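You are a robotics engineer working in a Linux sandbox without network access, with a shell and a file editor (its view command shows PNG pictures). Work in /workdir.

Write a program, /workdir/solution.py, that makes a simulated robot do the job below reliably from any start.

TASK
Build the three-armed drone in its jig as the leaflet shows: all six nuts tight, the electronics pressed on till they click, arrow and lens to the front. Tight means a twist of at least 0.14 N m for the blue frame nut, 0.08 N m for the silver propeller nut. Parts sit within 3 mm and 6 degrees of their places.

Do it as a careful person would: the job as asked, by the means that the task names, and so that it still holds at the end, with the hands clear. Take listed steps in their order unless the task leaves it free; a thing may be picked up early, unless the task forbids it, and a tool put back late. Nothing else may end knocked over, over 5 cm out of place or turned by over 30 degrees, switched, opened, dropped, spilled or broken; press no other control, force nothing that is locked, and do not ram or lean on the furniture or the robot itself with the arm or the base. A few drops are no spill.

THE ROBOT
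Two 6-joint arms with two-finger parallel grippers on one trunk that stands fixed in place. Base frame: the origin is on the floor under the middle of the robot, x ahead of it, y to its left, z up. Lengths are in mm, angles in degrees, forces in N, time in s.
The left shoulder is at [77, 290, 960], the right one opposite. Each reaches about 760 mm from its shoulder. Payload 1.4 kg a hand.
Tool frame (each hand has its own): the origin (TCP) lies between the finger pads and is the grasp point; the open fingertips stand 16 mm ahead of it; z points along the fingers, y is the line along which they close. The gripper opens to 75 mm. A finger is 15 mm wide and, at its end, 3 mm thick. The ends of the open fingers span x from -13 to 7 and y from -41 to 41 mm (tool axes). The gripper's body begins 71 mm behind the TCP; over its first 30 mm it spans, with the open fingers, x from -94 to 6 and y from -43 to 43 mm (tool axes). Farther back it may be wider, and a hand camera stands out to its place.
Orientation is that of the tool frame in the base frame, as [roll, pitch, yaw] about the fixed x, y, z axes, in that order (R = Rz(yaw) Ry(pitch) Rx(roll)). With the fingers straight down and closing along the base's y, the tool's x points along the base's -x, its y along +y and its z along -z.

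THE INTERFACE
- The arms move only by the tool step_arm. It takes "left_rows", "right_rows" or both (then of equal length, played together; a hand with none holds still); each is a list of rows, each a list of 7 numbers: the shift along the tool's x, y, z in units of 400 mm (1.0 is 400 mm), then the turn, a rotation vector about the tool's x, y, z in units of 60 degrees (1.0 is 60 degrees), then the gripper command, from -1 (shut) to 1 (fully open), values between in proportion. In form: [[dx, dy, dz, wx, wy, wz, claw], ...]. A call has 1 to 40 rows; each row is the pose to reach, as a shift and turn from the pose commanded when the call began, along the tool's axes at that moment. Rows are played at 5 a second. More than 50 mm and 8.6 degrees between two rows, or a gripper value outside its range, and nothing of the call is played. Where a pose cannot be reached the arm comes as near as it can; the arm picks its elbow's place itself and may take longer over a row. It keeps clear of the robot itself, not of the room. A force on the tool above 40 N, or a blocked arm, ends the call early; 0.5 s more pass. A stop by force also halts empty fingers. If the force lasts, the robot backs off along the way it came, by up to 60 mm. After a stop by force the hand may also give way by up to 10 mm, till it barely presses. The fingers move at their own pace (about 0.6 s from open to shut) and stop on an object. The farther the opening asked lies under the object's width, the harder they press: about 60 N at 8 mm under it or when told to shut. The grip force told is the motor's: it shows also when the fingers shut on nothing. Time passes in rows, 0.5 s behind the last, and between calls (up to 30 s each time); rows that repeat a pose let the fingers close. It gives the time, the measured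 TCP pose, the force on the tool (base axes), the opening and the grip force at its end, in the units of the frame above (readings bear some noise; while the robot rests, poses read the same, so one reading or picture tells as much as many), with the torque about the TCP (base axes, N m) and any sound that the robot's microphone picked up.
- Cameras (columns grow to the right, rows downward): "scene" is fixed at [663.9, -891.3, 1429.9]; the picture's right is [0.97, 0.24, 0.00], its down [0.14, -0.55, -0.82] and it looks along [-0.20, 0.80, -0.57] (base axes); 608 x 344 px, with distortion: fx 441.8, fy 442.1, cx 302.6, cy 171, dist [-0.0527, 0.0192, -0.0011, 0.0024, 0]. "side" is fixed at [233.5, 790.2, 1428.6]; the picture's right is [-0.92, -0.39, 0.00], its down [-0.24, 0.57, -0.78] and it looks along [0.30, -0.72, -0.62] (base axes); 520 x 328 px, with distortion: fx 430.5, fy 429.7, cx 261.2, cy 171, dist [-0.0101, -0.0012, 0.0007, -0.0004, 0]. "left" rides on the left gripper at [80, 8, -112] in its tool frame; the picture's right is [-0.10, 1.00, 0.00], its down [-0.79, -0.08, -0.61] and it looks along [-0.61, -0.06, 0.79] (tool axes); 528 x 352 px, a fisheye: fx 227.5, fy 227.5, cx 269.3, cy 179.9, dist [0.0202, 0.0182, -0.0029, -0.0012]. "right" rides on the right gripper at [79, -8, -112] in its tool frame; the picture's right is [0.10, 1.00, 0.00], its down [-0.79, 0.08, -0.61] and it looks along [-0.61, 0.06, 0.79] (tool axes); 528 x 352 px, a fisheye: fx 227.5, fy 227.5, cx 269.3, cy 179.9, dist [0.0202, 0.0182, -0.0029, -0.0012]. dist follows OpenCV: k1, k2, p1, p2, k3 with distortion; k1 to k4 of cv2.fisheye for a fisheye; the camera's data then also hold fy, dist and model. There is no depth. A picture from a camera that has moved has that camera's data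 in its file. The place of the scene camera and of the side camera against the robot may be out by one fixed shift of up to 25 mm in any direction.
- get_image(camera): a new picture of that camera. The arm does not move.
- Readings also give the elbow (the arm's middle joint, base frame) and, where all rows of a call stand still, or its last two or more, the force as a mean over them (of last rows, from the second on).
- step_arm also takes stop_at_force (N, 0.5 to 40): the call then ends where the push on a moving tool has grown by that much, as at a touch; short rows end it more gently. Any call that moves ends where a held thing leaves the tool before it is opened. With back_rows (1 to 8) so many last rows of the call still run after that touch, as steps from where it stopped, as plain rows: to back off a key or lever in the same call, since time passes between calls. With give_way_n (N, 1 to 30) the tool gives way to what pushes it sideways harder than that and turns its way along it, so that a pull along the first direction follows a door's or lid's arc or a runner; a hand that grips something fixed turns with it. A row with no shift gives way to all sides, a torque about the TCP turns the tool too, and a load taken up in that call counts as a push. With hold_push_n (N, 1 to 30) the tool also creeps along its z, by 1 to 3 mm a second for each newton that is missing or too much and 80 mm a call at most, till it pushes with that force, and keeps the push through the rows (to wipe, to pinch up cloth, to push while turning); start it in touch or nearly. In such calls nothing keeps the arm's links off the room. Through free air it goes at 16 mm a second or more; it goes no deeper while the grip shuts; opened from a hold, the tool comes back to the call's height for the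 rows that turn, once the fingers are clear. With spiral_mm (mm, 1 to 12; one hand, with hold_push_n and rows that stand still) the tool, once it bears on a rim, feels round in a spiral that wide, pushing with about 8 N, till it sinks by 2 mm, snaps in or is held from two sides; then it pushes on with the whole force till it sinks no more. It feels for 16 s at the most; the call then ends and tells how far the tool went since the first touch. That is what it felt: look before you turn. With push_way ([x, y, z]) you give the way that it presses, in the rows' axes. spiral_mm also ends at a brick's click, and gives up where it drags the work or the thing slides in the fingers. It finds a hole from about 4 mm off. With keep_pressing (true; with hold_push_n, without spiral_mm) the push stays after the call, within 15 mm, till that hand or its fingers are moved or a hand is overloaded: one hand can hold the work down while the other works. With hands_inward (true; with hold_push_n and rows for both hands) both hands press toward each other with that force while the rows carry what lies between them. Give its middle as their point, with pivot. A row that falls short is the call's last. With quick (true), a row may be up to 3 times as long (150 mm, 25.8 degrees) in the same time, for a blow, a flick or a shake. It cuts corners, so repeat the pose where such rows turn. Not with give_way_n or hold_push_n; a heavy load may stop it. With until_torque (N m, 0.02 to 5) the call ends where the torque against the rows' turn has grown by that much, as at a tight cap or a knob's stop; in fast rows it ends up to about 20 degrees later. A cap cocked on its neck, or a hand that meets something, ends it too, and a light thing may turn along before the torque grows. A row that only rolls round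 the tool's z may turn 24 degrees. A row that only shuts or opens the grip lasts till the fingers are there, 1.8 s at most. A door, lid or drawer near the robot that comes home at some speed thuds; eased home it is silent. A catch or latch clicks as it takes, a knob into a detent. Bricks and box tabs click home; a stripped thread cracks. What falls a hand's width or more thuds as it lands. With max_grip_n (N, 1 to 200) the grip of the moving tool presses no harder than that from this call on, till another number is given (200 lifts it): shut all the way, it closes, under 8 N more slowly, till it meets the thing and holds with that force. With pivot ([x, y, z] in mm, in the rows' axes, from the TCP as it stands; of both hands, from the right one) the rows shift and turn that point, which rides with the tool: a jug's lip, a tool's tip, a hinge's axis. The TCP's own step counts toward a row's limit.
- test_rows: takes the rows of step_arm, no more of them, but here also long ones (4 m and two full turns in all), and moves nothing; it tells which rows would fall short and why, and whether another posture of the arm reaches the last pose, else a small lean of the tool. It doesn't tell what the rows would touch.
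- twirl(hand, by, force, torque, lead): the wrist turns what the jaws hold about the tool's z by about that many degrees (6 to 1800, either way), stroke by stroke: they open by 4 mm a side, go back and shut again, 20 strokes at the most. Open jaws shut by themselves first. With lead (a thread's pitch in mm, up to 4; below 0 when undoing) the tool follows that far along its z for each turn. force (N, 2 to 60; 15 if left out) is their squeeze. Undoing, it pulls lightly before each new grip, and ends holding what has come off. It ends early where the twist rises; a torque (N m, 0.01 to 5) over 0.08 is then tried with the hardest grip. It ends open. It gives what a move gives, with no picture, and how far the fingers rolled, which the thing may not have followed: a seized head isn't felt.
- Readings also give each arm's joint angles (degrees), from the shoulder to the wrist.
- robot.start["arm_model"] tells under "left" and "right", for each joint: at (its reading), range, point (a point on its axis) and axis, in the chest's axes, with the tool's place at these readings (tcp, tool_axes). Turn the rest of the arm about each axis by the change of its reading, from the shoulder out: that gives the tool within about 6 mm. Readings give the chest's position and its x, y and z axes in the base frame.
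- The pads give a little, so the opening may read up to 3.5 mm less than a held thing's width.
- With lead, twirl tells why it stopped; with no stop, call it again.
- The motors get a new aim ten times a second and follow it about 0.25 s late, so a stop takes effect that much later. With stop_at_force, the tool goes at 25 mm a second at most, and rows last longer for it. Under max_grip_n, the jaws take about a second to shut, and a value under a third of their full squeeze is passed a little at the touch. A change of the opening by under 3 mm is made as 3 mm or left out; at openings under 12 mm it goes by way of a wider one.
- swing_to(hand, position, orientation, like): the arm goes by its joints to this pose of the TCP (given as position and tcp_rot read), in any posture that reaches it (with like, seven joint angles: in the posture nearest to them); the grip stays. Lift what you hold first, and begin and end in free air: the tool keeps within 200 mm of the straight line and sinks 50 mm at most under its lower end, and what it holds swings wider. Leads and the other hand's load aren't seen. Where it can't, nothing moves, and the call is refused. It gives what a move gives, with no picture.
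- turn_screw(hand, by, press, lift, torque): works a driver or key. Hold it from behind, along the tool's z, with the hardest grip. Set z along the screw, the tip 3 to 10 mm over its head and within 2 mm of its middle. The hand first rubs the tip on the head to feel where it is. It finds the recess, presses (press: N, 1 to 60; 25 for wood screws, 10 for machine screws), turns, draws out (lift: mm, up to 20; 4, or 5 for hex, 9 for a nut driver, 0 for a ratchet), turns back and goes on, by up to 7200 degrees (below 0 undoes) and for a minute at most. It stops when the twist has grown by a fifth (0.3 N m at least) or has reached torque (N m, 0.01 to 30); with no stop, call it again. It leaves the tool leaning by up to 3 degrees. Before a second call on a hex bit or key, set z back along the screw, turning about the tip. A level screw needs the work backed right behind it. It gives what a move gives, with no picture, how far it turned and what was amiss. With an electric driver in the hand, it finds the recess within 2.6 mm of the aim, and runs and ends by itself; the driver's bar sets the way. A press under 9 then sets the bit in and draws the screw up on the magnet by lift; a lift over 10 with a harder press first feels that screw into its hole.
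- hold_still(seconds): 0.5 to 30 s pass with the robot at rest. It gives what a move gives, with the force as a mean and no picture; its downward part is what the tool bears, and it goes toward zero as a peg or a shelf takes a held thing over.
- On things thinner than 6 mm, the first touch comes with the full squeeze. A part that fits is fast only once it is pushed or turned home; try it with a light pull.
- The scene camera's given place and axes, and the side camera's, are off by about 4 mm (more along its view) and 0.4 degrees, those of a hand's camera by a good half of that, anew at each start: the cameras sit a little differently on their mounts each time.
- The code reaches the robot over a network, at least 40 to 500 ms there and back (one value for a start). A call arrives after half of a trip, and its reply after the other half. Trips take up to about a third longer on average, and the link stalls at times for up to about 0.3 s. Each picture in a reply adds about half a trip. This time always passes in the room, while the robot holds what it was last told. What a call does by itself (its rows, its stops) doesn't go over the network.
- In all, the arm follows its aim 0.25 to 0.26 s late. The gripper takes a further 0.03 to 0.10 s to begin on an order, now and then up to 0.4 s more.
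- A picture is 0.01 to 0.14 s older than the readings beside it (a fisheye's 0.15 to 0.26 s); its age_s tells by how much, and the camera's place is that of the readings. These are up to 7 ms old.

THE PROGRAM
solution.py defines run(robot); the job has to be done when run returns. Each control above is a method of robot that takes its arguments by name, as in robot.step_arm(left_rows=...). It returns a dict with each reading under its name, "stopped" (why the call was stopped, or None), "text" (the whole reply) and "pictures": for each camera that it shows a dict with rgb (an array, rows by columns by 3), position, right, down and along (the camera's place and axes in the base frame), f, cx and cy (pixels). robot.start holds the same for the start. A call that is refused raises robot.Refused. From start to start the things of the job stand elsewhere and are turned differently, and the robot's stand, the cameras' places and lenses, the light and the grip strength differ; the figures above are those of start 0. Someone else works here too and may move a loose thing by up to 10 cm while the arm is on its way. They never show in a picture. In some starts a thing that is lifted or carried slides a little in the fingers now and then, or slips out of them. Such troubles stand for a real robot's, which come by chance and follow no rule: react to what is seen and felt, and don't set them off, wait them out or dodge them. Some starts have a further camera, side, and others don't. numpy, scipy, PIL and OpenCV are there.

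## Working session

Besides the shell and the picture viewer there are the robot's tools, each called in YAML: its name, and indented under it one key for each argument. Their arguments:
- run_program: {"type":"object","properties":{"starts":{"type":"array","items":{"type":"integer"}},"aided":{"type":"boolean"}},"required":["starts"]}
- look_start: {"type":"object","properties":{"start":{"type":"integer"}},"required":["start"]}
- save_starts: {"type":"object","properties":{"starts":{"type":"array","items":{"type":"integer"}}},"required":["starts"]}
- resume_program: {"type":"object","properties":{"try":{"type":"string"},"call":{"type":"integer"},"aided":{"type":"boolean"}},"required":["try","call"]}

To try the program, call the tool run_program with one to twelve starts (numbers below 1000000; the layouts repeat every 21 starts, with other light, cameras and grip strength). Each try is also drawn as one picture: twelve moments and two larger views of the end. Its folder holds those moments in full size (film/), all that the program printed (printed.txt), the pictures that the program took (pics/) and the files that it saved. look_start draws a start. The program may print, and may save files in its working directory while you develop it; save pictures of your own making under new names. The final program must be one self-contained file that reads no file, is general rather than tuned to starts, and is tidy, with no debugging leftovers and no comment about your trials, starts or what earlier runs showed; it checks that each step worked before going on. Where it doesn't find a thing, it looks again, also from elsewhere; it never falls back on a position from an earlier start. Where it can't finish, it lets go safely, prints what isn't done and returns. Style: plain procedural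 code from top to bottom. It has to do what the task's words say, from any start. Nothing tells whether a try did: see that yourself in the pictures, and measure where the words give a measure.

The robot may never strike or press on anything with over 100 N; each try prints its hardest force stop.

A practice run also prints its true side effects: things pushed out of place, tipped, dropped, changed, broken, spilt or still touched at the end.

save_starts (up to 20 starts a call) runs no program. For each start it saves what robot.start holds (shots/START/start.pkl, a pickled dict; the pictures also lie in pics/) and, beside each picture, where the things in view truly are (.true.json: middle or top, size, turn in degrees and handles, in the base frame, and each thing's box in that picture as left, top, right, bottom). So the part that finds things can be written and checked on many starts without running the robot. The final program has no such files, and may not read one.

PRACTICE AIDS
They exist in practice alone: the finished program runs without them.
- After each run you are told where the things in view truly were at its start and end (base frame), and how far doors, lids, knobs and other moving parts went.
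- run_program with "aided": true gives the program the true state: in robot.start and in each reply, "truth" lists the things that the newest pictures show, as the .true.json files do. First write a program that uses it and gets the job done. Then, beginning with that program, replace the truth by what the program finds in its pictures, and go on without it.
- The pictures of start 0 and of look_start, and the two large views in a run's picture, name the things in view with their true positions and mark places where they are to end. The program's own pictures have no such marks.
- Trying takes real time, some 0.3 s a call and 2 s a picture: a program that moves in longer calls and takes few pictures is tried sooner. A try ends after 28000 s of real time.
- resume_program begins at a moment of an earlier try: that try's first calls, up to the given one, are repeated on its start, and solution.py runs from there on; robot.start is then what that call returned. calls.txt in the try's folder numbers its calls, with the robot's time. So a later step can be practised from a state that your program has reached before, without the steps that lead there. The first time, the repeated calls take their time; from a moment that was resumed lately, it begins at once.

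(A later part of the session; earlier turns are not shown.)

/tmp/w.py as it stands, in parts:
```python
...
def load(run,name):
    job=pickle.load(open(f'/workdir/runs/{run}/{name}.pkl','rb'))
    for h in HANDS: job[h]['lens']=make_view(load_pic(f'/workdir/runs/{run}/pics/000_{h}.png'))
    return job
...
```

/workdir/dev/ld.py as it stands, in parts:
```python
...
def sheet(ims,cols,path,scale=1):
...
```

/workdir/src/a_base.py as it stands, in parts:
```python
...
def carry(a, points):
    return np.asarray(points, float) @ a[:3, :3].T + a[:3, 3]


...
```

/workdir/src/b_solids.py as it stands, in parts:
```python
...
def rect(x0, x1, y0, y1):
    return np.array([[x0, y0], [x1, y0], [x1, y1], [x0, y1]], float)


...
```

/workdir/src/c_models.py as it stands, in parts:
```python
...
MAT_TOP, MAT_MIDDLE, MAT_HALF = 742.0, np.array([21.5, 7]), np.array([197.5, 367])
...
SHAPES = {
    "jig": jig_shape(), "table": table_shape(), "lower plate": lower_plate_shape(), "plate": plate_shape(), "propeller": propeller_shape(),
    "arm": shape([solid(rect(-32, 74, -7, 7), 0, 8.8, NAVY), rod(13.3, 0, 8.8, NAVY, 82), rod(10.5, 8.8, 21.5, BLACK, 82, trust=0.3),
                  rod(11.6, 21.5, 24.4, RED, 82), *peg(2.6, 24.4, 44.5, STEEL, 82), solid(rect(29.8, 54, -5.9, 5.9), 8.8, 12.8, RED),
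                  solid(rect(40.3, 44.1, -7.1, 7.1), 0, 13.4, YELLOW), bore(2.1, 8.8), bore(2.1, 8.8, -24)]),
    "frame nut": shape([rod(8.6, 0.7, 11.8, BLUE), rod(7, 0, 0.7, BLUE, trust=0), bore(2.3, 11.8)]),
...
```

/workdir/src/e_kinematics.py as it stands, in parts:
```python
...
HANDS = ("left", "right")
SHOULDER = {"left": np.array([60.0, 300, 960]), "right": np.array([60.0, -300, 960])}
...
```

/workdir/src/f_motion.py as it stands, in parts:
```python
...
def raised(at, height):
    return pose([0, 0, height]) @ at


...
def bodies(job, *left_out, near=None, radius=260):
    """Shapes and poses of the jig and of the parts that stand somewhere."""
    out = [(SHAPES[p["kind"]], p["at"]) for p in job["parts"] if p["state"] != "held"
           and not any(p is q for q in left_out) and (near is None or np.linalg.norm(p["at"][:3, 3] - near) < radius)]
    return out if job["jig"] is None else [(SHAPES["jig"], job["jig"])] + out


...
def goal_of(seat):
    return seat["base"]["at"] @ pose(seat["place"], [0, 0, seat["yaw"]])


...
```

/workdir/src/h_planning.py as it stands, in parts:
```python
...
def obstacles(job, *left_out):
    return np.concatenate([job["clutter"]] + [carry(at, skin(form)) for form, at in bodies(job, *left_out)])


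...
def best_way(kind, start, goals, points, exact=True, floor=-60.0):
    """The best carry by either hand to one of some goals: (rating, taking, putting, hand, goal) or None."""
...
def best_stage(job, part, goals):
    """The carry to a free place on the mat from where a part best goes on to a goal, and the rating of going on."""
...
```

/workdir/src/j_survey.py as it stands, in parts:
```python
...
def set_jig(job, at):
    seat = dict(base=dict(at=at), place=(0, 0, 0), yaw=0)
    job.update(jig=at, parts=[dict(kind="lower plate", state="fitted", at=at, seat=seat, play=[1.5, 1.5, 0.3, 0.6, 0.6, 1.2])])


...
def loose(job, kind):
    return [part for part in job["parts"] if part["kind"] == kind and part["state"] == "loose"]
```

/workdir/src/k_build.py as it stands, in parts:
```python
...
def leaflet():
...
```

```bash
cd /workdir; cat src/j_survey.py src/k_build.py dev/xlib2.py
```

```text
# ---------------------------------------------------------------- looking round

def begin(robot):
    """The job's record: the hands, the model of their errors, and the parts found so far."""
    job = dict(robot=robot, clicks=0, jig=None, parts=[], lost=[], clutter=np.zeros((0, 3)), model=np.r_[0, 0, 0, ERRORS, ERRORS],
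               doubt=np.diag(np.r_[30, 30, 8, ERRORS_SPREAD, ERRORS_SPREAD] ** 2), left={}, right={})
    take_readings(job, robot.start)
    for hand in HANDS:
        picture = robot.start["pictures"][hand]
        job[hand].update(aim=job[hand]["read"], opening=75.0, held=None, mount=find_mount(job, hand, picture), lens=make_view(picture))
        level = tool_at(SHOULDER[hand] + [390, 0, -110])
        learn(job, lambda model: (level, true_pose(job, hand, level, model)), np.diag([2, 2, 1, 1e4, 1e4, 1e4]))
    return job


def bearing(hand, point):
    return np.degrees(np.arctan2(point[1] - SHOULDER[hand][1], point[0] - SHOULDER[hand][0]))


def nearer_hand(point):
    return HANDS[bool(point[1] < 0)]


def look_at(job, hand, point, distance=270, twist=0, pitch=-5):
    """Takes a hand to where its camera shows a point clear of the fingers, about as asked, and takes a picture."""
    asked = [(d, slant, t, p) for d in range(distance, 560, 25) for slant in (10, 18, 25) for t in (twist, twist / 2, 0)
             for p in range(-20, 46, 5)]
    asked.sort(key=lambda a: (a[0] - distance) / 4 + abs(a[1] - 14) + abs(a[2] - twist) + abs(a[3] - pitch))
    for d, slant, t, p in asked:
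        at = tool_at(point, bearing(hand, point) + t, p) @ pose(
            [d * np.sin(np.radians(slant)) - 80, 0, 112 - d * np.cos(np.radians(slant))])
        if at[2, 3] > MAT_TOP + 115 and ease(hand, at) > 10:
            break
    park(job, other(hand))
    travel(job, hand, at, 75)
    return snap(job, hand)


def set_jig(job, at):
    seat = dict(base=dict(at=at), place=(0, 0, 0), yaw=0)
    job.update(jig=at, parts=[dict(kind="lower plate", state="fitted", at=at, seat=seat, play=[1.5, 1.5, 0.3, 0.6, 0.6, 1.2])])


def spot_jig(job, point):
    """Looks at a point; tells the jig's likeliest pose in that picture and the share of its edges found there."""
    stand = merged([(SHAPES["jig"], np.eye(4)), (SHAPES["lower plate"], np.eye(4))])
    view, best = look_at(job, nearer_hand(point), [*point, MAT_TOP], 320), (0, None)
    mask_out(view, view["near"])
    for score, at in search([view], stand, np.eye(4), pose([*point, MAT_TOP + 1]), (250, 250), range(0, 360, 8), 2):
        for turn in (0, 180):
            at = at @ pose(turn=[0, 0, turn])
            share = fit([view], stand, slide(view, stand, at, 36, rolls=(-5, -2.5, 0, 2.5, 5)), [12, 12, 12, 5, 5, 5],
                        reaches=(8, 6, 4, 3, 2, 1.5), pivot=view["tool"][:3, 3], prior=at)[1]
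            say("jig?", score, share, at[:3, 3], heading(at))  #DBG
            best = (share, at) if share > best[0] else best
    return best


def find_jig(job):
    """Looks for the jig from several places. Tells whether it was found."""
    for point in ([450, 60], [450, -60], [430, 300], [430, -300], [600, 150], [600, -150], [280, 100], [280, -100]):
        share, at = spot_jig(job, point)
        if share > 0.6 and np.linalg.norm(at[:2, 3] - point) > 100:
            share, at = spot_jig(job, at[:2, 3])
        if share > 0.7:
            job["model"][:3] = at[0, 3], at[1, 3], heading(at)
            set_jig(job, at)
            return True
    return False


def survey(job, spots=((-70, 170), (-330, -165, 0, 165, 330)), **more):
    """Pictures of the whole mat and its surroundings."""
    points = [carry(job["jig"], [x, y, 0]) for k, y in enumerate(spots[1]) for x in spots[0][::(-1) ** k]]
    views = []
    for hand in HANDS:
        for point in points:
            if nearer_hand(point) == hand:
                views.append(look_at(job, hand, point, **more))
                sight(job, views[-1:])
    return views


def calibrate(job):
    """Learns the jig's place and the arms' errors from pictures of the jig, taken in different postures."""
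    views = []
    for hand in HANDS:
        for k, (distance, twist, pitch) in enumerate(((270, 0, 0), (240, 75, -5), (240, -75, -5), (240, 0, 40))):
            views.append(look_at(job, hand, carry(job["jig"], [20, 0, 0]), distance, twist, pitch))
            sight(job, views[-1:], wide=k < 3)
            set_jig(job, jig_pose(job["model"]))
    job["doubt"][:3], job["doubt"][:, :3] = 0, 0
    for view in views:
        if view["seen"] is not None:
            place_view(job, view, job["jig"] @ view["seen"])
    return [view for view in views if view["seen"] is not None]


def table_area(job):
    return job["jig"] @ pose([52, 0, -1]), (240, 430)


def find_clutter(job, views):
    """Notes where wood lies on the mat that is not the jig: the plate's rest."""
    area = job["jig"] @ pose([*MAT_MIDDLE, 7])
    wood = cv2.morphologyEx(colour_map(views, "wood", area, MAT_HALF - 8), cv2.MORPH_OPEN, np.ones((2, 2)))
    job["clutter"] = carry(area, level_grid(MAT_HALF - 8)[wood > 0.5])


def look_for(job, point, **more):
    """Looks for the missing parts round a point, from one place and then from others."""
    views = []
    for twist in (0, 50, -50):
        if any(missing(job, kind) for kind in KIT):
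            views.append(look_at(job, nearer_hand(point), [*point[:2], MAT_TOP], twist=twist, **more))
            sight(job, views[-1:])
            find_parts(job, views, pose([*point[:2], MAT_TOP]), (160, 160))


def locate(job, kind):
    """Looks for lost parts where they were last, and everywhere, until a loose part of a kind is known."""
    while job["lost"]:
        look_for(job, job["lost"].pop(), distance=240)
    for spots, twist in ((((-70, 170), (-330, -165, 0, 165, 330)), 30), (((-120, 40, 200), (-370, -220, -70, 70, 220, 370)), -30)):
        if not loose(job, kind):
            find_parts(job, survey(job, spots, distance=230, twist=twist), *table_area(job))
    if not loose(job, kind):
        raise Setback(f"no loose {kind} is to be seen")


def loose(job, kind):
    return [part for part in job["parts"] if part["kind"] == kind and part["state"] == "loose"]


# ---------------------------------------------------------------- the leaflet's steps
# A seat: the kind of part, which earlier part bears it (0 is the lower plate) and its place and heading there,
# how high over that the part rests until it is pressed or turned home, and how much higher it first meets the seat.

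TIGHT = [0.3, 0.3, 0.4, 0.3, 0.3, 0.3]


def seat_for(kind, on, place, yaw=0, rest=0.0, entry=0.0, play=TIGHT, clicks=False, **more):
    return dict(kind=kind, on=on, place=place, yaw=yaw, rest=rest, entry=entry, play=play, clicks=clicks, part=None, **more)


def leaflet():
    return [
        *[seat_for("arm", 0, (*stud, 30.7), yaw, entry=24, play=TIGHT[:5] + [2]) for stud, yaw in zip(STUDS, (90, -90, 0))],
        seat_for("plate", 0, (0, 0, 40), entry=14.5, play=[0.4, 0.4, 1.5, 0.5, 10, 0.5]),
        *[seat_for("frame nut", 0, (*stud, 42.5), rest=5.5, entry=6.3, play=[0.3, 0.3, 10, 1, 1, 1], over=4, squeeze=200, twist=0.24) for stud in STUDS],
        *[seat_for(kind, 4, (*POCKETS[kind][:2], 3), rest=1.5, entry=4, clicks=True) for kind in ("battery", "controller", "camera", "receiver")],
        seat_for("antenna", 4, (-78, -21, 6.5), rest=2, entry=7, clicks=True),
        seat_for("GPS", 4, (38, -19, 27.7), rest=1.2, entry=6.7, clicks=True),
        *[seat_for("propeller", on, (82, 0, 26.3), 90, entry=19, play=[0.4, 0.4, 0.5, 1, 1, 360]) for on in (1, 2, 3)],
        *[seat_for("propeller nut", on, (82, 0, 34.3), rest=5, entry=5, play=[0.3, 0.3, 10, 1, 1, 1], over=13 + on, squeeze=22, twist=0.15) for on in (1, 2, 3)]]


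def fetch(job, seat):
    """Picks up a part for a seat, by way of a handier place if need be. Gives the hand that holds it."""
    kind, yaws = seat["kind"], range(0, 180, 15) if seat["kind"] == "propeller" else [seat["yaw"]]
    for staged in range(6):
        locate(job, kind)
        goals = [raised(goal_of(dict(seat, yaw=yaw)), seat["rest"]) for yaw in yaws]
        astray = [part for part in loose(job, kind) if np.linalg.norm(gap(part["at"], goals[0])[:3]) < 25]
        ways = [(best_way(kind, part["at"], goals, obstacles(job, part)), part) for part in astray or loose(job, kind)]
        way, part = max(ways, key=lambda entry: entry[0][0] if entry[0] else -np.inf)
        rating, exact = way[0] if way else -np.inf, True
        for _, candidate in ways if rating < -7 and (staged == 0 or not way) else ():
            first, onward = best_stage(job, candidate, goals)
            if first and min(onward, first[0] + 8) - 4 > rating:
                way, part, rating, exact = first, candidate, min(onward, first[0] + 8) - 4, False
        if not way:
            rake(job, part)
            continue
        _, taking, putting, hand, goal = way
        say("PLAN", kind, hand, rating, exact, taking["name"])  #DBG
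        job["target"] = part
        take(job, hand, part, taking, putting)
        if exact:
            if kind == "propeller":
                seat["yaw"] = heading(inverse(seat["base"]["at"]) @ goal @ putting["tool"] @ part["grip"])
            return hand
        put_down(job, hand, goal)
    raise Setback(f"the {kind} cannot be brought within easy reach")


def is_seated(job, hand, seat, part, rest):
    """Looks, if need be from several places, whether a part sits on its seat, and notes where it is. None if it is not seen."""
    goal, best, views = raised(goal_of(seat), rest), (0, None), look_both(job, hand)
    starts = {"plate": [about([-7, 0, 0], turn=[0, tip, 0]) for tip in (0, -4.5, -9)],
              "propeller": [pose(turn=yaw * UP) for yaw in range(0, 180, 9)]}.get(part["kind"], [np.eye(4)])
    slack = [1.5, 1.5, 2, 1.5, 2.5, 8 if part["kind"] == "propeller" else 2]
    for twist in (None, 50, -50, 0):
        if twist is not None:
            views = views[-1:] + [look_at(job, hand, goal[:3, 3], 200, twist)]
            sight(job, views[-1:])
        best = max([best] + [fit_part(job, part, goal @ start, views, slack) for start in starts], key=lambda entry: entry[0])
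        miss = offset(part["kind"], goal if best[1] is None else best[1], goal)
        say("CHECK", part["kind"], best[0], miss)  #DBG
        truth(job, goal[:3, 3], {"frame nut": "blue", "propeller nut": "silver", "propeller": "orange"}.get(part["kind"], part["kind"]))  #DBG
        seated = np.linalg.norm(miss[:3]) < 3 and np.abs(miss[3:]).max() < 4 + max(seat["play"][3:5])
        if best[0] > 0.4 and seated:
            break
    part["at"] = best[1] if best[0] > 0.4 else goal
    return seated if best[0] > 0.4 else None


def press_home(job):
    """Presses the electronics again, the last one first, until as many clicks hold as there are of them."""
    seats = [seat for seat in job["seats"] if seat["clicks"] and seat["part"]]
    for seat in seats[-1:] + seats[::-1]:
        if job["clicks"] < len(seats):
            press_on_top(job, seat)
    if job["clicks"] < len(seats):
        print("Not all of the electronics were heard to click.")
    job["clicks"] = len(seats)


def fill(job, seat):
    """Puts a part on a seat, unless one is there already, and makes it fast."""
    if seat["part"] is None:
        hand = fetch(job, seat)
        part, clicks = job[hand]["held"], job["clicks"]
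        dump(job, "held%d" % (len(job["built"]) - 1))  #DBG
        insert(job, hand, seat)
        let_go(job, hand)
        job["target"] = None
        if not is_seated(job, hand, seat, part, seat["rest"] * (job["clicks"] == clicks)) and job["clicks"] == clicks:
            raise Setback(f"the {part['kind']} is not on its seat")
        part.update(state="fitted", seat=seat, play=seat["play"])
        seat["part"] = part
    if "twist" in seat:
        dump(job, "rest%d" % (len(job["built"]) - 1))  #DBG
        hand = tighten(job, seat, seat["part"])
        under = job["built"][seat["over"]]
        if under["kind"] == "plate":
            under.update(at=goal_of(under["seat"]), play=TIGHT)
        else:
            is_seated(job, hand, under["seat"], under, 0)
        if is_seated(job, hand, seat, seat["part"], 0) is False:
            raise Setback(f"the {seat['kind']} has not run all the way down")
    press_home(job)


def recover(job):
    """After a setback: sets down what is held, clears the hands, and has the part in question looked for anew."""
    for hand in HANDS:
        part = job[hand]["held"]
        if part:
            slide_to(job, hand, above(hand, true_pose(job, hand), 35), 5)
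            put_down(job, hand, part["at"])
        elif true_pose(job, hand)[2, 3] < MAT_TOP + 130:
            back_off(job, hand)
    if job.get("target") is not None and any(p is job["target"] for p in job["parts"]):
        forget(job, job["target"], job["target"]["at"][:3, 3])
    job["target"] = None


def assemble(job):
    """Goes through the leaflet's steps, trying each several times, as far as it gets."""
    for seat in job["seats"][len(job["built"]) - 1:]:
        seat["base"] = job["built"][seat["on"]]
        dump(job, "seat%d" % (len(job["built"]) - 1))  #DBG
        for attempt in range(5):
            try:
                if attempt:
                    recover(job)
                fill(job, seat)
                job["built"].append(seat["part"])
                break
            except Setback as reason:
                print(f"Setback: {reason}.")
                say("SETBACK", reason, job["robot"].n)  #DBG
        else:
            return


def run(robot):
    robot = Timed(robot)  #DBG
    job = begin(robot)
    if not find_jig(job):
        print("Not done: the jig was not found.")
        return
    views = calibrate(job) + survey(job)
    find_parts(job, views, *table_area(job))
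    find_clutter(job, views)
    job.update(built=job["parts"][:1], seats=leaflet())
    assemble(job)
    left = [seat["kind"] for seat in job["seats"][len(job["built"]) - 1:]]
    recover(job)
    for hand in HANDS:
        park(job, hand)
    print("Not fitted: " + ", ".join(left) + "." if left else "The drone is built.")
    robot.report()  #DBG

import pickle, time, json
np.set_printoptions(suppress=True,precision=2,linewidth=200)
_LOG=open('log.txt','w')
def say(*a): print(*[round(float(x),2) if isinstance(x,(float,np.floating)) else x for x in a],flush=True,file=_LOG)
NAMES={'motor arm':('arm',0,(31.65,0,22)),'orange propeller':('propeller',0,(0,0,4)),'upper frame plate':('plate',90,(-7,0,18)),'blue frame nut':('frame nut',0,(0,0,6)),'silver propeller nut':('propeller nut',0,(0,0,9.4)),'flight controller':('controller',90,(0,0,7)),'flight battery':('battery',90,(0,0,9)),'nose camera':('camera',90,(-4.7,0,10.3))}
def truth_parts(truth):
    out=[]
    for t in truth:
        if t['name'] not in NAMES: continue
        k,dy,c=NAMES[t['name']]; out.append(dict(kind=k,state='loose',at=pose(t['centre'],[0,0,t['yaw']+dy])@pose(-np.array(c))))
    return out
def dump(job,name):
    n=job['robot'].n
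    pickle.dump({k:v for k,v in job.items() if k not in('robot','views')},open('%s_%d.pkl'%(name,n),'wb')); say('DUMP',name,n,'t',job['robot'].last.get('t'))
def restore(robot,path):
    job=pickle.load(open(path,'rb')); job['robot']=robot; robot.n=int(path[:-4].split('_')[-1]); return job
def of(job,kind,state='loose'): return [p for p in job['parts'] if p['kind']==kind and p['state']==state]
def state(job,h,tag): say(tag,'lag',gap(job[h]['read'],job[h]['aim']),'F',job[h]['force'],'T',job[h]['torque'],'w',job[h]['width'])
class Timed:
    def __init__(s,r): s.r=r; s.t={}; s.start=s.last=r.start; s.Refused=r.Refused; s.t0=time.time(); s.truth=r.start.get('truth'); s.n=0; s.pics=0
    def __getattr__(s,n):
        def f(**k):
            t=time.time(); s.n+=1; r=getattr(s.r,n)(**k); e=s.t.setdefault(n,[0,0]); e[0]+=1; e[1]+=time.time()-t
            if 't' in r: s.last=r
            s.truth=r.get('truth') or s.truth
            if n=='get_image': s.pics+=1
            else:
                l=[x for x in r['text'].split('\n') if x and not x.startswith(('left_','right_','left joints allow','right joints allow','chest','t:','truth'))]
                if l: say('HEARD',s.n,r.get('t'),l)
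            return r
        return f
    def report(s): say('TIME',time.time()-s.t0,'cpu',time.process_time(),'sim',s.last.get('t'),{k:(a,round(b)) for k,(a,b) in s.t.items()})
def truth(job,near,name=''):
    T=[t for t in getattr(job['robot'],'truth',None) or [] if name in t['name']]
    if T: t=min(T,key=lambda t:np.linalg.norm(np.array(t['centre'])-near)); say('   TRUTH',t['name'],carry(inverse(job['jig']),t['centre']),t.get('size'),wrap(t.get('yaw',0)-heading(job['jig'])),{k:v for k,v in t.items() if k not in('box','name','centre','size','yaw')})
def resume(robot,path,n):
    """job from a dump, brought to the state after call n"""
    robot=Timed(robot); job=restore(robot,path); robot.n=n; take_readings(job,robot.start); return robot,job
def tr(job,near,name=''):
    job['robot'].get_image(camera='left' if near[1]>0 else 'right'); truth(job,near,name)
def go_on(job,last=19,tries=2):
    for seat in job['seats'][len(job['built'])-1:last]:
        seat['base']=job['built'][seat['on']]; dump(job,'seat%d'%(len(job['built'])-1))
        for attempt in range(tries):
            try:
                fill(job,seat); break
            except Setback as reason:
                say('SETBACK',reason,job['robot'].n); recover(job)
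        job['built'].append(seat['part'] or dict(kind='none'))
    dump(job,'end')
    for hand in HANDS: park(job,hand)
    job['robot'].report()
def take_up(robot,path,n=None):
    robot=Timed(robot); job=restore(robot,'/workdir/runs/'+path); job.setdefault('clicks',sum(bool(s['clicks'] and s['part']) for s in job['seats'])); take_readings(job,dict(robot.start,text=''))
    k=len(job['built'])-1
    for old,new in zip(job['seats'][k:],leaflet()[k:]): old.update({a:b for a,b in new.items() if a not in('part','yaw')})
    return job
```

```bash
cd /workdir; grep -H "^TIME" runs/0[23]*/log.txt | cut -c1-220 | tail -32; cat dev/ld.py; cat /tmp/p1.py; cat /tmp/a2.py
```

```text
runs/024_start0/log.txt:TIME 649.47 cpu 49.35 sim 659.2 {'step_arm': (221, 464), 'get_image': (165, 138)}
runs/024_start1/log.txt:TIME 887.74 cpu 28.81 sim 748.3 {'step_arm': (224, 736), 'get_image': (122, 124)}
runs/024_start4/log.txt:TIME 890.86 cpu 34.37 sim 773.0 {'step_arm': (240, 734), 'get_image': (131, 124)}
runs/024_start9/log.txt:TIME 425.91 cpu 20.84 sim 431.1 {'step_arm': (126, 344), 'get_image': (65, 63)}
runs/029_start0/log.txt:TIME 1608.24 cpu 55.44 sim 1071.4 {'step_arm': (392, 1376), 'get_image': (194, 179)}
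runs/029_start1/log.txt:TIME 1605.01 cpu 40.43 sim 1147.5 {'step_arm': (463, 1405), 'get_image': (154, 162)}
runs/029_start2/log.txt:TIME 2866.68 cpu 94.44 sim 1800.2 {'step_arm': (632, 2381), 'get_image': (392, 396)}
runs/029_start4/log.txt:TIME 1015.74 cpu 32.88 sim 733.7 {'step_arm': (237, 841), 'get_image': (136, 143)}
runs/029_start9/log.txt:TIME 2547.56 cpu 75.57 sim 1503.1 {'step_arm': (558, 2186), 'get_image': (282, 290)}
runs/030_start0/log.txt:TIME 1296.48 cpu 65.43 sim 1672.7 {'step_arm': (343, 1068), 'get_image': (165, 153)}
runs/032_start0/log.txt:TIME 731.64 cpu 31.63 sim 1183.7 {'step_arm': (94, 571), 'get_image': (117, 118), 'swing_to': (6, 12)}
runs/033_start0/log.txt:TIME 1679.19 cpu 115.41 sim 1980.8 {'step_arm': (353, 1305), 'get_image': (258, 258), 'swing_to': (2, 4)}
runs/034_start10/log.txt:TIME 265.25 cpu 20.85 sim 191.5 {'step_arm': (45, 161), 'get_image': (30, 82)}
runs/034_start11/log.txt:TIME 194.88 cpu 16.28 sim 147.6 {'step_arm': (38, 117), 'get_image': (25, 60)}
runs/034_start12/log.txt:TIME 170.61 cpu 14.22 sim 92.7 {'step_arm': (24, 85), 'get_image': (19, 72)}
runs/034_start13/log.txt:TIME 236.51 cpu 17.92 sim 170.5 {'step_arm': (42, 138), 'get_image': (26, 81)}
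runs/034_start14/log.txt:TIME 235.25 cpu 17.93 sim 185.1 {'step_arm': (48, 151), 'get_image': (30, 64)}
runs/034_start15/log.txt:TIME 243.75 cpu 19.22 sim 170.2 {'step_arm': (42, 133), 'get_image': (29, 91)}
runs/034_start17/log.txt:TIME 205.39 cpu 17.24 sim 140.3 {'step_arm': (33, 112), 'get_image': (24, 76)}
runs/034_start18/log.txt:TIME 242.67 cpu 18.2 sim 151.4 {'step_arm': (31, 132), 'get_image': (23, 93)}
runs/034_start3/log.txt:TIME 229.37 cpu 16.04 sim 143.2 {'step_arm': (38, 131), 'get_image': (25, 81), 'swing_to': (1, 1)}
runs/034_start5/log.txt:TIME 229.82 cpu 16.01 sim 142.9 {'step_arm': (38, 134), 'get_image': (25, 79)}
runs/034_start6/log.txt:TIME 222.42 cpu 17.55 sim 189.7 {'step_arm': (47, 149), 'get_image': (28, 56)}
runs/034_start7/log.txt:TIME 210.08 cpu 17.47 sim 161.8 {'step_arm': (44, 129), 'get_image': (29, 62)}
import glob,sys,pickle,json
sys.path.insert(0,'/workdir/dev')
for _f in sorted(glob.glob('/workdir/src/*.py')):
    exec(compile(open(_f).read(),_f,'exec'))
def sheet(ims,cols,path,scale=1):
    ims=[np.clip(i,0,255).astype(np.uint8) for i in ims]
    ims=[cv2.resize(i,None,fx=scale,fy=scale,interpolation=cv2.INTER_CUBIC) if scale!=1 else i for i in ims]
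    H=max(i.shape[0] for i in ims);W=max(i.shape[1] for i in ims)
    rows=(len(ims)+cols-1)//cols
    out=np.zeros((rows*H,cols*W,3),np.uint8)
    for k,i in enumerate(ims):
        out[k//cols*H:k//cols*H+i.shape[0],k%cols*W:k%cols*W+i.shape[1]]=i
        cv2.putText(out,str(k),(k%cols*W+3,k//cols*H+14),0,0.5,(255,255,0),1)
    cv2.imwrite(path,out[:,:,::-1])
def overlay(view,bodies,centre=None,size=(200,150),z=3,others=(),gain=1.0):
    c=view['c'] if centre is None else project(view,np.array(centre,float))
    o=c-np.array(size)/2
    M=np.array([[z,0,-o[0]*z],[0,z,-o[1]*z]],float)
    im=np.clip(cv2.warpAffine(view['rgb']*gain,M,(int(size[0]*z),int(size[1]*z)),flags=cv2.INTER_CUBIC),0,255).astype(np.uint8).copy()
    for k,(f,a) in enumerate(bodies):
        e=outline(view,f,a,list(others)+[b for j,b in enumerate(bodies) if j!=k],spacing=max(1.0,4/z),most=3000)
        for p in e['pixels']:
            q=(p-o)*z
            if 0<=q[0]<im.shape[1]-1 and 0<=q[1]<im.shape[0]-1: im[int(round(q[1])),int(round(q[0]))]=(0,255,0)
    return im
def orthov(view,at,w,h,res):
    u,v=np.meshgrid(np.arange(-w/2,w/2,res),np.arange(h/2,-h/2,-res))
    X=carry(at,np.stack([u,v,0*u],-1))
    return cv2.remap(view['rgb'],np.float32(project(view,X)),None,cv2.INTER_CUBIC)
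np.set_printoptions(suppress=True,precision=2,linewidth=200)
def say(*a): print(*[round(float(x),2) if isinstance(x,(float,np.floating)) else x for x in a],flush=True)
def load_pic(path):
    p=json.load(open(path[:-4]+'.json')); p['rgb']=cv2.imread(path)[:,:,::-1].copy(); return p
_NM={}
def load_view(job,path,width,start=0):
    h='left' if 'left' in path else 'right'
    if (start,h) not in _NM:
        st=pickle.load(open(f'/workdir/shots/{start}/start.pkl','rb')); j={k:{} for k in HANDS}; take_readings0(j,st)
        _NM[start,h]=inverse(j[h]['read'])@make_view(st['pictures'][h])['at']
    p=load_pic(path); job[h].update(read=make_view(p)['at']@inverse(_NM[start,h]),width=width)
    return snap(job,h,p)
_x=open('/workdir/dev/xlib2.py').read(); exec(_x[_x.index('NAMES='):_x.index('def dump')])
def cal_survey(s):
    import os
    f=f'/tmp/cal{s}.pkl'
    if os.path.exists(f): return pickle.load(open(f,'rb'))
    D=pickle.load(open(f'/workdir/runs/022_start{s}/survey.pkl','rb'))
    class R: start=D['start']
    job=begin(R); true=pickle.load(open('/workdir/dev/SS.pkl','rb'))[s][0]; del job['robot']
    at=pose([6,-5,0])@true@pose(turn=[0,0,3]); job['model'][:3]=at[0,3],at[1,3],heading(at); set_jig(job,at); V=[]
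    for k,r in enumerate(D['views']):
        job[r['hand']].update(read=r['read'],width=r['width']); v=snap(job,r['hand'],r['picture']); anchor(job,v,k%10<3); set_jig(job,jig_pose(job['model'])); V.append(v)
    for v in V: place_view(job,v,job['jig']@v['seen'] if v['seen'] is not None else true_pose(job,v['hand'],v['read']))
    pickle.dump((job,V,dict(truth=D['truth'])),open(f,'wb')); return job,V,D
def truth(*a): pass
def pic_at(run,call):
    import re
    run='/workdir/runs/'+run
    calls=[int(re.match(r'\s*(\d+)',l).group(1)) for l in open(run+'/calls.txt') if 'get_image' in l]
    pics=sorted(glob.glob(run+'/pics/*.png'),key=lambda p:int(re.match(r'\d+',p.split('/')[-1]).group()))
    return pics[len(pics)-len(calls)+calls.index(call)]
def view_at(job,run,call,width):
    path=pic_at(run,call); h='left' if 'left' in path else 'right'; run='/workdir/runs/'+run
    p=load_pic(path); job[h].update(read=make_view(p)['at']@inverse(NOMINAL[h]),width=width)
    return snap(job,h,p)
def take_readings0(j,st): j["clicks"]=0; take_readings(j,dict(st,text=""))
def _nom():
    st=pickle.load(open('/workdir/shots/0/start.pkl','rb')); j={k:{} for k in HANDS}; take_readings0(j,st)
    return {h:inverse(j[h]['read'])@make_view(st['pictures'][h])['at'] for h in HANDS}
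NOMINAL=_nom()
def use_start(s):
    st=pickle.load(open(f'/workdir/shots/{s%21}/start.pkl','rb')); j={k:{} for k in HANDS}; take_readings0(j,st)
    NOMINAL.update({h:inverse(j[h]['read'])@make_view(st['pictures'][h])['at'] for h in HANDS})
def calls_of(run):
    import re
    return [int(re.match(r'\s*(\d+)',l).group(1)) for l in open('/workdir/runs/'+run+'/calls.txt') if 'get_image' in l]
def load_job(run,name):
    job=pickle.load(open(f'/workdir/runs/{run}/{name}.pkl','rb')); job['robot']=type('R',(),dict(n=0))
    s=int(run.split('start')[1])
    if s<21: use_start(s)
    return job
def lastdump(run,pat,call):
    f=[(int(x[:-4].split('_')[-1]),x.split('/')[-1][:-4]) for x in glob.glob(f'/workdir/runs/{run}/{pat}*.pkl')]
    return max(x for x in f if x[0]<=call)[1]
def pair(run,call):
    job=load_job(run,lastdump(run,'held',call)); h=[h for h in HANDS if job[h]['held']][0]
    return job,h,[view_at(job,run,call-1,job[h]['width']),view_at(job,run,call,75)]
exec(open('/workdir/dev/ld.py').read())
import time
SE={'arm':[(0,-44,30,-90),(0,44,30,90),(64,0,30,0)],'plate':[(0,0,39.5,0)],'frame nut':[(0,-44,48,0),(0,44,48,0),(64,0,48,0)],'battery':[(-42,0,42.5,0)],'controller':[(2,0,42.5,0)],'camera':[(-76,6,42.5,0)],'receiver':[(38,15,42.5,0)],
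'antenna':[(-78,-21,47,0)],'GPS':[(38,-19,68,0)],'propeller':[(0,-126,54.4,0),(0,126,54.4,0),(146,0,54.4,90)],'propeller nut':[(0,-126,68,0),(0,126,68,0),(146,0,68,0)]}
for s in map(int,sys.argv[1:]):
    parts,jig=pickle.load(open(f'/tmp/found{s}.pkl','rb')); job=dict(parts=parts,jig=jig,clutter=np.zeros((0,3))); out=[]; t=time.process_time()
    for kind,L in SE.items():
        for x,y,z,yaw in L:
            P=loose(job,kind)
            if not P: continue
            goals=[jig@pose([x,y,z],[0,0,yaw+d]) for d in (range(0,180,15) if kind=='propeller' else (0,))]
            W=[(best_way(kind,p['at'],goals,obstacles(job,p)),p) for p in P]; w,p=max(W,key=lambda w:w[0][0] if w[0] else -99)
            txt='%s:'%kind+('%.0f p%d'%(w[0],w[1]['name'][2]) if w else '--')
            if not w or w[0]<-8:
                f,sec=best_stage(job,p,goals); txt+=' [stage %s]'%('%.0f k%d p%d -> %.0f'%(f[0],f[1]['name'][0],f[1]['name'][2],sec) if f else 'NONE r=%d'%min(np.linalg.norm((p['at'][:3,3]-SHOULDER[h])[:2]) for h in HANDS))
            p.update(state='fitted',at=w[4] if w else goals[0]); out.append(txt)
    print(s,round(time.process_time()-t),'; '.join(out),flush=True)
exec(open('/workdir/dev/ld.py').read())
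ims=[]
for s in (4,5,9,13,17,18,19,8):
    parts,jig=pickle.load(open(f'/tmp/found{s}.pkl','rb'))
    im=np.full((480,800,3),128,np.uint8)
    P=lambda p:np.int32(np.c_[400-p[:,1]*0.8,660-p[:,0]*0.8])
    cv2.polylines(im,[P(carry(jig,np.c_[rect(*np.c_[MAT_MIDDLE-MAT_HALF,MAT_MIDDLE+MAT_HALF].ravel()),np.zeros(4)]))],True,(90,90,90),1)
    for form,at in [(SHAPES['jig'],jig)]+[(SHAPES[p['kind']],p['at']) for p in parts]:
        for so in form['solids']: cv2.fillConvexPoly(im,cv2.convexHull(P(carry(at,so['v']))),so['colour'].tolist() if form is not SHAPES['propeller nut'] else (255,255,255))
    for h in HANDS:
        for r,c in((620,(0,255,0)),(690,(255,255,0)),(750,(255,0,0))): cv2.circle(im,tuple(P(SHOULDER[h][None])[0].tolist()),int(r*0.8),c,1)
    cv2.putText(im,'layout %d'%s,(30,460),0,1,(255,255,255),2); ims.append(im)
sheet(ims,2,'/tmp/far.png')
for s in range(20):
    T=json.load(open(f'/workdir/shots/{s}/pics/000_scene.true.json'))['things']
    d=[(round(min(np.hypot(t['centre'][0]-60,t['centre'][1]-300*g) for g in (1,-1))),t['name'].split()[0]) for t in T]
    print(s,[x for x in sorted(d)[::-1] if x[0]>630])
```

```bash
cd /workdir; for s in 6 5 13 11; do echo "== $s"; grep -v "HEARD.*stops so far" runs/034_start$s/log.txt | sed -n '/DUMP seat0/,$p' | cut -c1-230 | head -30; done; cat dev/x23.py
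```

```text
== 6
DUMP seat0 42 t 87.2
RAKE propeller left [30.   0.   3.5] 33.0 [-56.69  69.9    0.  ]
    sight [0.72] [77.] [-1.26  2.23 -0.33  0.22 -0.02 -0.13]
  rake down lag [ 1.38  0.48  3.67 -0.13 -0.15 -0.04] F [1.  0.  0.5] T [0.03 0.   0.01] w 0.0
   [ 1.36  0.49 -0.35 -0.13 -0.15 -0.04] [ 1.75 -1.59 -0.07  0.7  -0.8  -0.  ]
  raked lag [ 11.36 -12.99  14.87  -2.36  -2.94  -1.24] F [ 1.  -1.8  2.4] T [-0.04 -0.02 -0.04] w 0.0
    sight [0.91] [198.] [ 0.41  0.96  0.64 -0.02 -0.06  0.11]
  found propeller 0.83 0.95 [700.09  54.96 741.81] 121.49 0.57
RESULT propeller 689.57 685.39 [-1.8   0.84 -0.01 -0.41  0.52 -2.94]
RAKE propeller left [30.  -0.   3.5] 33.0 [-56.7   69.89   0.  ]
    sight [0.79] [84.] [-1.09 -1.14  0.36  0.04  0.01 -0.02]
  rake down lag [-0.04 -0.56  4.1  -0.   -0.09 -0.06] F [-1.2  0.3  0.5] T [0.   0.02 0.  ] w 0.0
   [-0.01 -0.56  0.11 -0.   -0.09 -0.06] [ 1.05 -1.26  0.1   1.42 -1.03  0.6 ]
  raked lag [ 12.38 -13.54  14.61  -2.28  -3.46  -1.21] F [ 1.9 -1.7  1.2] T [-0.03 -0.02 -0.04] w 0.0
    sight [0.92] [194.] [ 0.92  1.09  0.53  0.06 -0.19  0.29]
  found propeller 0.83 0.94 [700.26  58.41 741.83] 121.28 0.56
RESULT propeller 686.82 684.32 [ 0.17  3.45  0.02 -0.02 -0.01 -0.21]
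RAKE propeller right [0. 0. 8.] 36.0 [-63.49 -63.79   0.  ]
    sight [0.] [0.] [0. 0. 0. 0. 0. 0.]
  rake down lag [ 2.12 -0.33  3.43 -0.01 -0.51  0.14] F [ 0.3 -0.1  0.2] T [-0.02  0.02 -0.01] w 0.0
   [ 2.08 -0.34 -0.54 -0.02 -0.5   0.14] [ 3.29  2.89 -1.29  1.41  0.37  0.42]
  raked lag [11.75 12.64 12.24  1.99 -3.13  1.16] F [2.3 1.3 1.9] T [-0.01 -0.02  0.04] w 0.0
    sight [0.9] [134.] [ 0.19 -0.28  0.21  0.09 -0.02 -0.21]
  found propeller 0.69 0.92 [ 699.33 -126.6   742.25] 92.4 0.87
RESULT propeller 676.42 662.43 [-9.83 -2.16  0.02 -0.13  0.24 -1.98]
TIME 222.42 cpu 17.55 sim 189.7 {'step_arm': (47, 149), 'get_image': (28, 56)}
== 5
DUMP seat0 42 t 80.0
RAKE propeller right [-0. -0.  8.] 42.0 [-44.69 -60.23   0.  ]
    sight [0.63] [79.] [ 0.76  0.94  0.38 -0.04 -0.18 -0.12]
  rake down lag [ 1.17  0.68  3.98 -0.15 -0.29 -0.03] F [-0.3 -1.4 -0.6] T [-0.03 -0.02  0.01] w 0.0
   [ 1.18  0.68 -0.02 -0.16 -0.29 -0.03] [ 0.06 -0.76 -1.38  2.43  4.19 -2.73]
  raked lag [10.93 11.58 14.73  1.62 -3.15  0.92] F [2.5 1.8 0.7] T [ 0.01 -0.04 -0.02] w 0.0
    sight [0.92] [231.] [ 0.65 -1.06  0.1  -0.12 -0.21  0.1 ]
  found propeller 0.6 0.86 [694.28 -27.88 742.14] 145.84 1.01
     no propeller 0.45 0.3 [732.14 -50.31 742.  ] 144.0 0.0
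RESULT propeller 695.51 690.18 [-4.15 -4.45  0.05  0.36 -1.39 -4.64]
RAKE propeller right [ 0. -0.  8.] 39.0 [-10.62 -89.37   0.  ]
    sight [0.86] [96.] [ 0.25  0.81  0.62 -0.25 -0.13  0.02]
  rake down lag [ 0.49  1.11  5.84 -0.21 -0.41  0.27] F [0.  0.2 0.3] T [ 0.   -0.03 -0.03] w 0.0
   [ 0.52  1.11  1.84 -0.22 -0.4   0.27] [-0.55  0.54  0.13  0.54  0.89  0.2 ]
  raked lag [ 3.3  18.48 12.73  2.73 -2.04  2.22] F [3.1 2.6 0.6] T [0.07 0.01 0.01] w 0.0
    sight [0.94] [208.] [ 0.35 -0.89  0.15 -0.1  -0.12  0.01]
  found propeller 0.61 0.93 [694.46 -27.94 742.27] 148.2 0.87
     no propeller 0.45 0.31 [727.25 -53.09 741.72] 148.84 0.07
RESULT propeller 689.89 690.33 [ 0.18 -0.06  0.13 -0.14  0.1   2.36]
TIME 229.82 cpu 16.01 sim 142.9 {'step_arm': (38, 134), 'get_image': (25, 79)}
== 13
DUMP seat0 46 t 97.7
RAKE controller left [ 0. -0. 14.] 51.0 [-2.98 89.95  0.  ]
    sight [0.] [0.] [0. 0. 0. 0. 0. 0.]
  rake down lag [ 0.95 -1.96  5.61 -0.4  -0.31  0.09] F [0.3 0.2 0.1] T [ 0.    0.03 -0.03] w 0.0
   [ 1.01 -1.98  1.55 -0.39 -0.31  0.09] [-0.89  2.08 -1.05 -0.04  3.57  1.36]
  raked lag [  3.64 -19.63  12.94  -1.84  -2.36  -2.64] F [-2.2 -1.8  2.5] T [ 0.   -0.03  0.  ] w 0.0
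    sight [0.9] [235.] [-1.01 -2.39  0.7  -0.36 -0.08 -0.38]
  found controller 0.68 0.92 [700.12 -40.76 741.98] 50.34 1.95
RESULT controller 690.8 690.63 [-0.86  1.55  0.2   0.6   0.62  1.22]
RAKE controller left [ 0.  0. 14.] 51.0 [-3.1  89.95  0.  ]
    sight [0.] [0.] [0. 0. 0. 0. 0. 0.]
  rake down lag [ 2.05  0.38  4.68 -0.23 -0.25  0.02] F [-1.5  1.5  0.9] T [0.03 0.01 0.01] w 0.0
   [ 2.08  0.36  0.63 -0.22 -0.24  0.02] [-1.4  -1.35 -1.59 -0.76  2.78 -0.32]
  raked lag [  3.4  -20.18  14.45  -2.11  -2.66  -2.53] F [-1.  -2.4  3.2] T [-0.01 -0.02 -0.02] w 0.0
    sight [0.91] [243.] [-0.17 -0.99  0.2  -0.03 -0.18 -0.05]
  found controller 0.67 0.92 [700.21 -40.45 742.17] 50.89 2.22
RESULT controller 688.82 690.82 [0.08 0.31 0.19 0.4  0.2  0.55]
TIME 236.51 cpu 17.92 sim 170.5 {'step_arm': (42, 138), 'get_image': (26, 81)}
== 11
DUMP seat0 42 t 83.2
RAKE battery right [ 0.   0.  17.5] 39.0 [ 37.66 -81.74   0.  ]
    sight [0.76] [233.] [ 1.37 -0.46  0.21 -0.13 -0.04 -0.13]
  rake down lag [ 3.3   0.05  5.73  0.43 -0.54 -0.26] F [ 0.1 -1.7  0.4] T [ 0.02 -0.02  0.04] w 0.0
   [ 3.3   0.08  1.64  0.42 -0.53 -0.26] [-0.32 -0.38  0.62 -0.01  0.68  0.11]
  raked lag [10.48 12.98 24.08  1.63 -3.82  0.85] F [1.  1.6 0.5] T [ 0.02  0.01 -0.01] w 0.0
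    sight [0.95] [146.] [-0.05 -0.33  0.27 -0.13  0.09  0.11]
  found battery 0.79 0.75 [712.31 -75.21 741.58] 37.37 1.65
RESULT battery 689.78 689.95 [ 25.41 -64.02  -0.14  -1.57   1.84 -38.54]
RAKE battery right [-0.   0.  17.5] 39.0 [ 27.69 -80.36   0.  ]
    sight [0.09] [13.] [-0.08  0.06  0.08  0.01  0.07 -0.04]
  rake down lag [ 2.44 -0.81  5.22  0.24 -0.29 -0.06] F [-1.   1.   0.5] T [-0.02  0.02  0.02] w 0.0
   [ 2.45 -0.8   1.17  0.24 -0.29 -0.06] [ 1.02  0.24 -0.78 -1.19 -0.74  0.35]
  raked lag [ 8.81 13.53 22.99  1.3  -2.96  1.11] F [-4.8 -0.2  2.5] T [ 0.01 -0.02  0.  ] w 0.0
    sight [0.96] [100.] [-0.47  0.86  0.28  0.13  0.09  0.13]
  found battery 0.76 0.75 [ 724.56 -134.28  741.85] 20.57 0.76
RESULT battery 690.99 684.91 [ 12.25 -59.07   0.27   0.12  -0.91 -16.79]
TIME 194.88 cpu 16.28 sim 147.6 {'step_arm': (38, 117), 'get_image': (25, 60)}
def run(robot):
    robot = Timed(robot); job = begin(robot)
    assert find_jig(job)
    views = calibrate(job) + survey(job)
    find_parts(job, views, *table_area(job)); find_clutter(job, views)
    job.update(built=job["parts"][:1], seats=leaflet())
    say('MISSING',{k:missing(job,k) for k in KIT if missing(job,k)})
    dump(job,'seat0')
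    far=lambda p:min(np.linalg.norm((p['at'][:3,3]-SHOULDER[h])[:2]) for h in HANDS)
    for part in sorted(job['parts'],key=lambda p:-far(p))[:2]:
        if far(part)<655: continue
        for k in range(2):
            a=part['at']; known=[id(p) for p in job['parts']]; kind=part['kind']
            try: rake(job,part)
            except Setback as e: say('SETBACK',e,robot.n); break
            look_for(job, job["lost"].pop(), distance=240)
            new=[p for p in job['parts'] if id(p) not in known]
            if not new: say('RESULT',kind,'lost'); break
            say('RESULT',kind,far(part),far(new[0]),gap(new[0]['at'],a)); part=new[0]
            if far(part)<680: break
    for h in HANDS: park(job,h)
    robot.report()
```

```bash
cd /workdir; cat > dev/lay.py <<'E'
def layout(s):
    f=glob.glob(f'/workdir/runs/034_start{s}/seat0_*.pkl')
    if f:
        job=pickle.load(open(f[0],'rb'))
    else:
        parts,jig=pickle.load(open(f'/tmp/found{s}.pkl','rb')); job=dict(clutter=np.zeros((0,3)),lost=[]); set_jig(job,jig)
        job['parts']+=[p for p in parts if p['kind']!='lower plate']
    job.update(built=job['parts'][:1],seats=leaflet()); return job
def radius(p): return min(np.linalg.norm((p['at'][:3,3]-SHOULDER[h])[:2]) for h in HANDS)
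def draw(job,txt=''):
    im=np.full((480,800,3),128,np.uint8); jig=job['jig']
    P=lambda p:np.int32(np.c_[400-p[:,1]*0.8,660-p[:,0]*0.8])
    cv2.polylines(im,[P(carry(jig,np.c_[rect(*np.c_[MAT_MIDDLE-MAT_HALF,MAT_MIDDLE+MAT_HALF].ravel()),np.zeros(4)]))],True,(90,90,90),1)
    for form,at in bodies(job):
        for so in form['solids']: cv2.fillConvexPoly(im,cv2.convexHull(P(carry(at,so['v']))),so['colour'].tolist() if form is not SHAPES['propeller nut'] else (255,255,255))
    for h in HANDS:
        for r,c in((620,(0,255,0)),(690,(255,255,0)),(750,(255,0,0))): cv2.circle(im,tuple(P(SHOULDER[h][None])[0].tolist()),int(r*0.8),c,1)
    cv2.putText(im,txt,(30,460),0,1,(255,255,255),2); return im
E
cat > /tmp/p2.py <<'E'
exec(open('/workdir/dev/ld.py').read()); exec(open('/workdir/dev/lay.py').read())
import time
for s in map(int,sys.argv[1:]):
    job=layout(s); out=[]; t=time.process_time()
    for seat in job['seats']:
        seat['base']=job['built'][seat['on']]; kind=seat['kind']
        P=loose(job,kind); goals=[raised(goal_of(dict(seat,yaw=y)),seat['rest']) for y in (range(0,180,15) if kind=='propeller' else [seat['yaw']])]
        if not P: job['built'].append(dict(at=goals[0])); continue
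        W=[(best_way(kind,p['at'],goals,obstacles(job,p)),p) for p in P]; w,p=max(W,key=lambda w:w[0][0] if w[0] else -99)
        if not w or w[0]<-7:
            S=[(best_stage(job,q,goals),q) for _,q in W]; (f,sec),q=max(S,key=lambda e:min(e[0][1],e[0][0][0]+8) if e[0][0] else -99)
            if f and (not w or min(sec,f[0]+8)-4>w[0]): p=q; out.append('%s r%d:[%.0f k%d p%d -> %.0f]'%(kind,radius(p),f[0],f[1]['name'][0],f[1]['name'][2],sec))
            elif w: out.append('%s r%d: %.0f p%d'%(kind,radius(p),w[0],w[1]['name'][2]))
            else: out.append('%s r%d: NONE'%(kind,radius(p)))
        p.update(state='fitted',at=w[4] if w else goals[0]); job['built'].append(p)
    print(s,round(time.process_time()-t),'; '.join(out),flush=True)
E
(python /tmp/p2.py 0 1 2 3 4 5 6 7 8 9 > /tmp/o1.txt 2>&1 &); python /tmp/p2.py 10 11 12 13 14 15 16 17 18 19 > /tmp/o2.txt 2>&1; sleep 15; cat /tmp/o1.txt /tmp/o2.txt
```

```text
0 16 arm r305:[4 k1 p0 -> 4]; arm r424:[4 k1 p0 -> -1]; propeller r502:[2 k0 p0 -> -4]
1 8 propeller r478:[-7 k0 p0 -> -4]
2 4 
3 11 arm r423:[3 k0 p0 -> -1]; controller r698: NONE; propeller r591:[-11 k1 p34 -> -5]
4 20 controller r617:[-8 k1 p37 -> -1]; camera r423:[5 k0 p0 -> 2]; receiver r708:[-18 k2 p55 -> -2]; GPS r681: NONE; propeller nut r565:[-12 k0 p-20 -> 0]
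5 10 camera r376:[5 k0 p0 -> 2]; propeller r695: NONE; propeller nut r652:[-13 k0 p55 -> 0]
6 20 arm r404:[4 k1 p0 -> 4]; controller r511:[4 k0 p10 -> -2]; camera r513:[4 k0 p20 -> 2]; propeller r672:[-18 k1 p52 -> -1]; propeller r687:[-20 k1 p52 -> -5]
7 9 arm r451:[4 k1 p0 -> 0]; plate r364:[2 k1 p0 -> 1]; camera r525:[4 k0 p20 -> 2]
8 20 propeller r622:[-12 k1 p43 -> -2]; propeller r684:[-15 k1 p52 -> -1]
9 4 propeller r690: NONE
10 14 arm r518:[3 k1 p0 -> -0]; camera r639:[-11 k2 p43 -> 2]; propeller r594:[-11 k1 p37 -> -1]; propeller r667:[-18 k1 p46 -> -4]
11 10 plate r435:[1 k1 p0 -> -0]; battery r690: NONE; propeller r617:[-11 k1 p37 -> -9]
12 17 frame nut r405:[-16 k0 p55 -> 1]; propeller r603:[-11 k1 p37 -> -5]
13 9 plate r458:[-2 k0 p0 -> -2]; frame nut r384: NONE; controller r690: NONE
14 15 arm r358:[4 k1 p0 -> 4]; arm r434:[3 k0 p10 -> -1]; controller r605:[2 k0 p34 -> -2]; camera r688:[-11 k0 p55 -> 2]; propeller r657:[-15 k1 p52 -> -5]
15 8 controller r603:[-0 k0 p31 -> -2]; propeller r566:[-11 k1 p31 -> -5]; propeller nut r681: NONE
16 11 arm r319:[4 k1 p0 -> 4]; arm r460:[4 k1 p0 -> -1]; controller r494:[5 k0 p10 -> -2]; propeller nut r687: NONE
17 50 arm r422:[4 k1 p0 -> 3]; arm r498:[3 k0 p10 -> -1]; plate r440:[-2 k1 p28 -> -2]; controller r575:[3 k0 p28 -> -2]; propeller r559:[-1 k0 p34 -> -1]; propeller r698:[-13 k0 p52 -> -2]; propeller r746: NONE; propeller nut r652:[-4 k0 p46 -> 3]; propeller nut r599:[-9 k0 p31 -> 0]
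18 15 arm r424:[3 k0 p10 -> 4]; plate r219:[2 k0 p0 -> 2]; controller r238:[5 k0 p0 -> -1]; camera r295:[-9 k2 p0 -> 2]; propeller r677:[-14 k1 p52 -> -1]; propeller r740: NONE; propeller nut r526: NONE
19 16 arm r374:[4 k1 p0 -> 4]; arm r423:[4 k1 p0 -> -0]; controller r526:[4 k0 p20 -> -2]; receiver r567:[-2 k0 p20 -> -2]; propeller r608:[-12 k1 p40 -> -5]; propeller nut r675: NONE
```

```bash
cd /workdir; cat > /tmp/a3.py <<'E'
exec(open('/workdir/dev/ld.py').read()); exec(open('/workdir/dev/lay.py').read())
sheet([draw(layout(s),'layout %d'%s) for s in map(int,sys.argv[1:])],2,'/tmp/far.png')
E
python /tmp/a3.py 5 6 7 13 17 18 19 14
```

```text
(no output)
```

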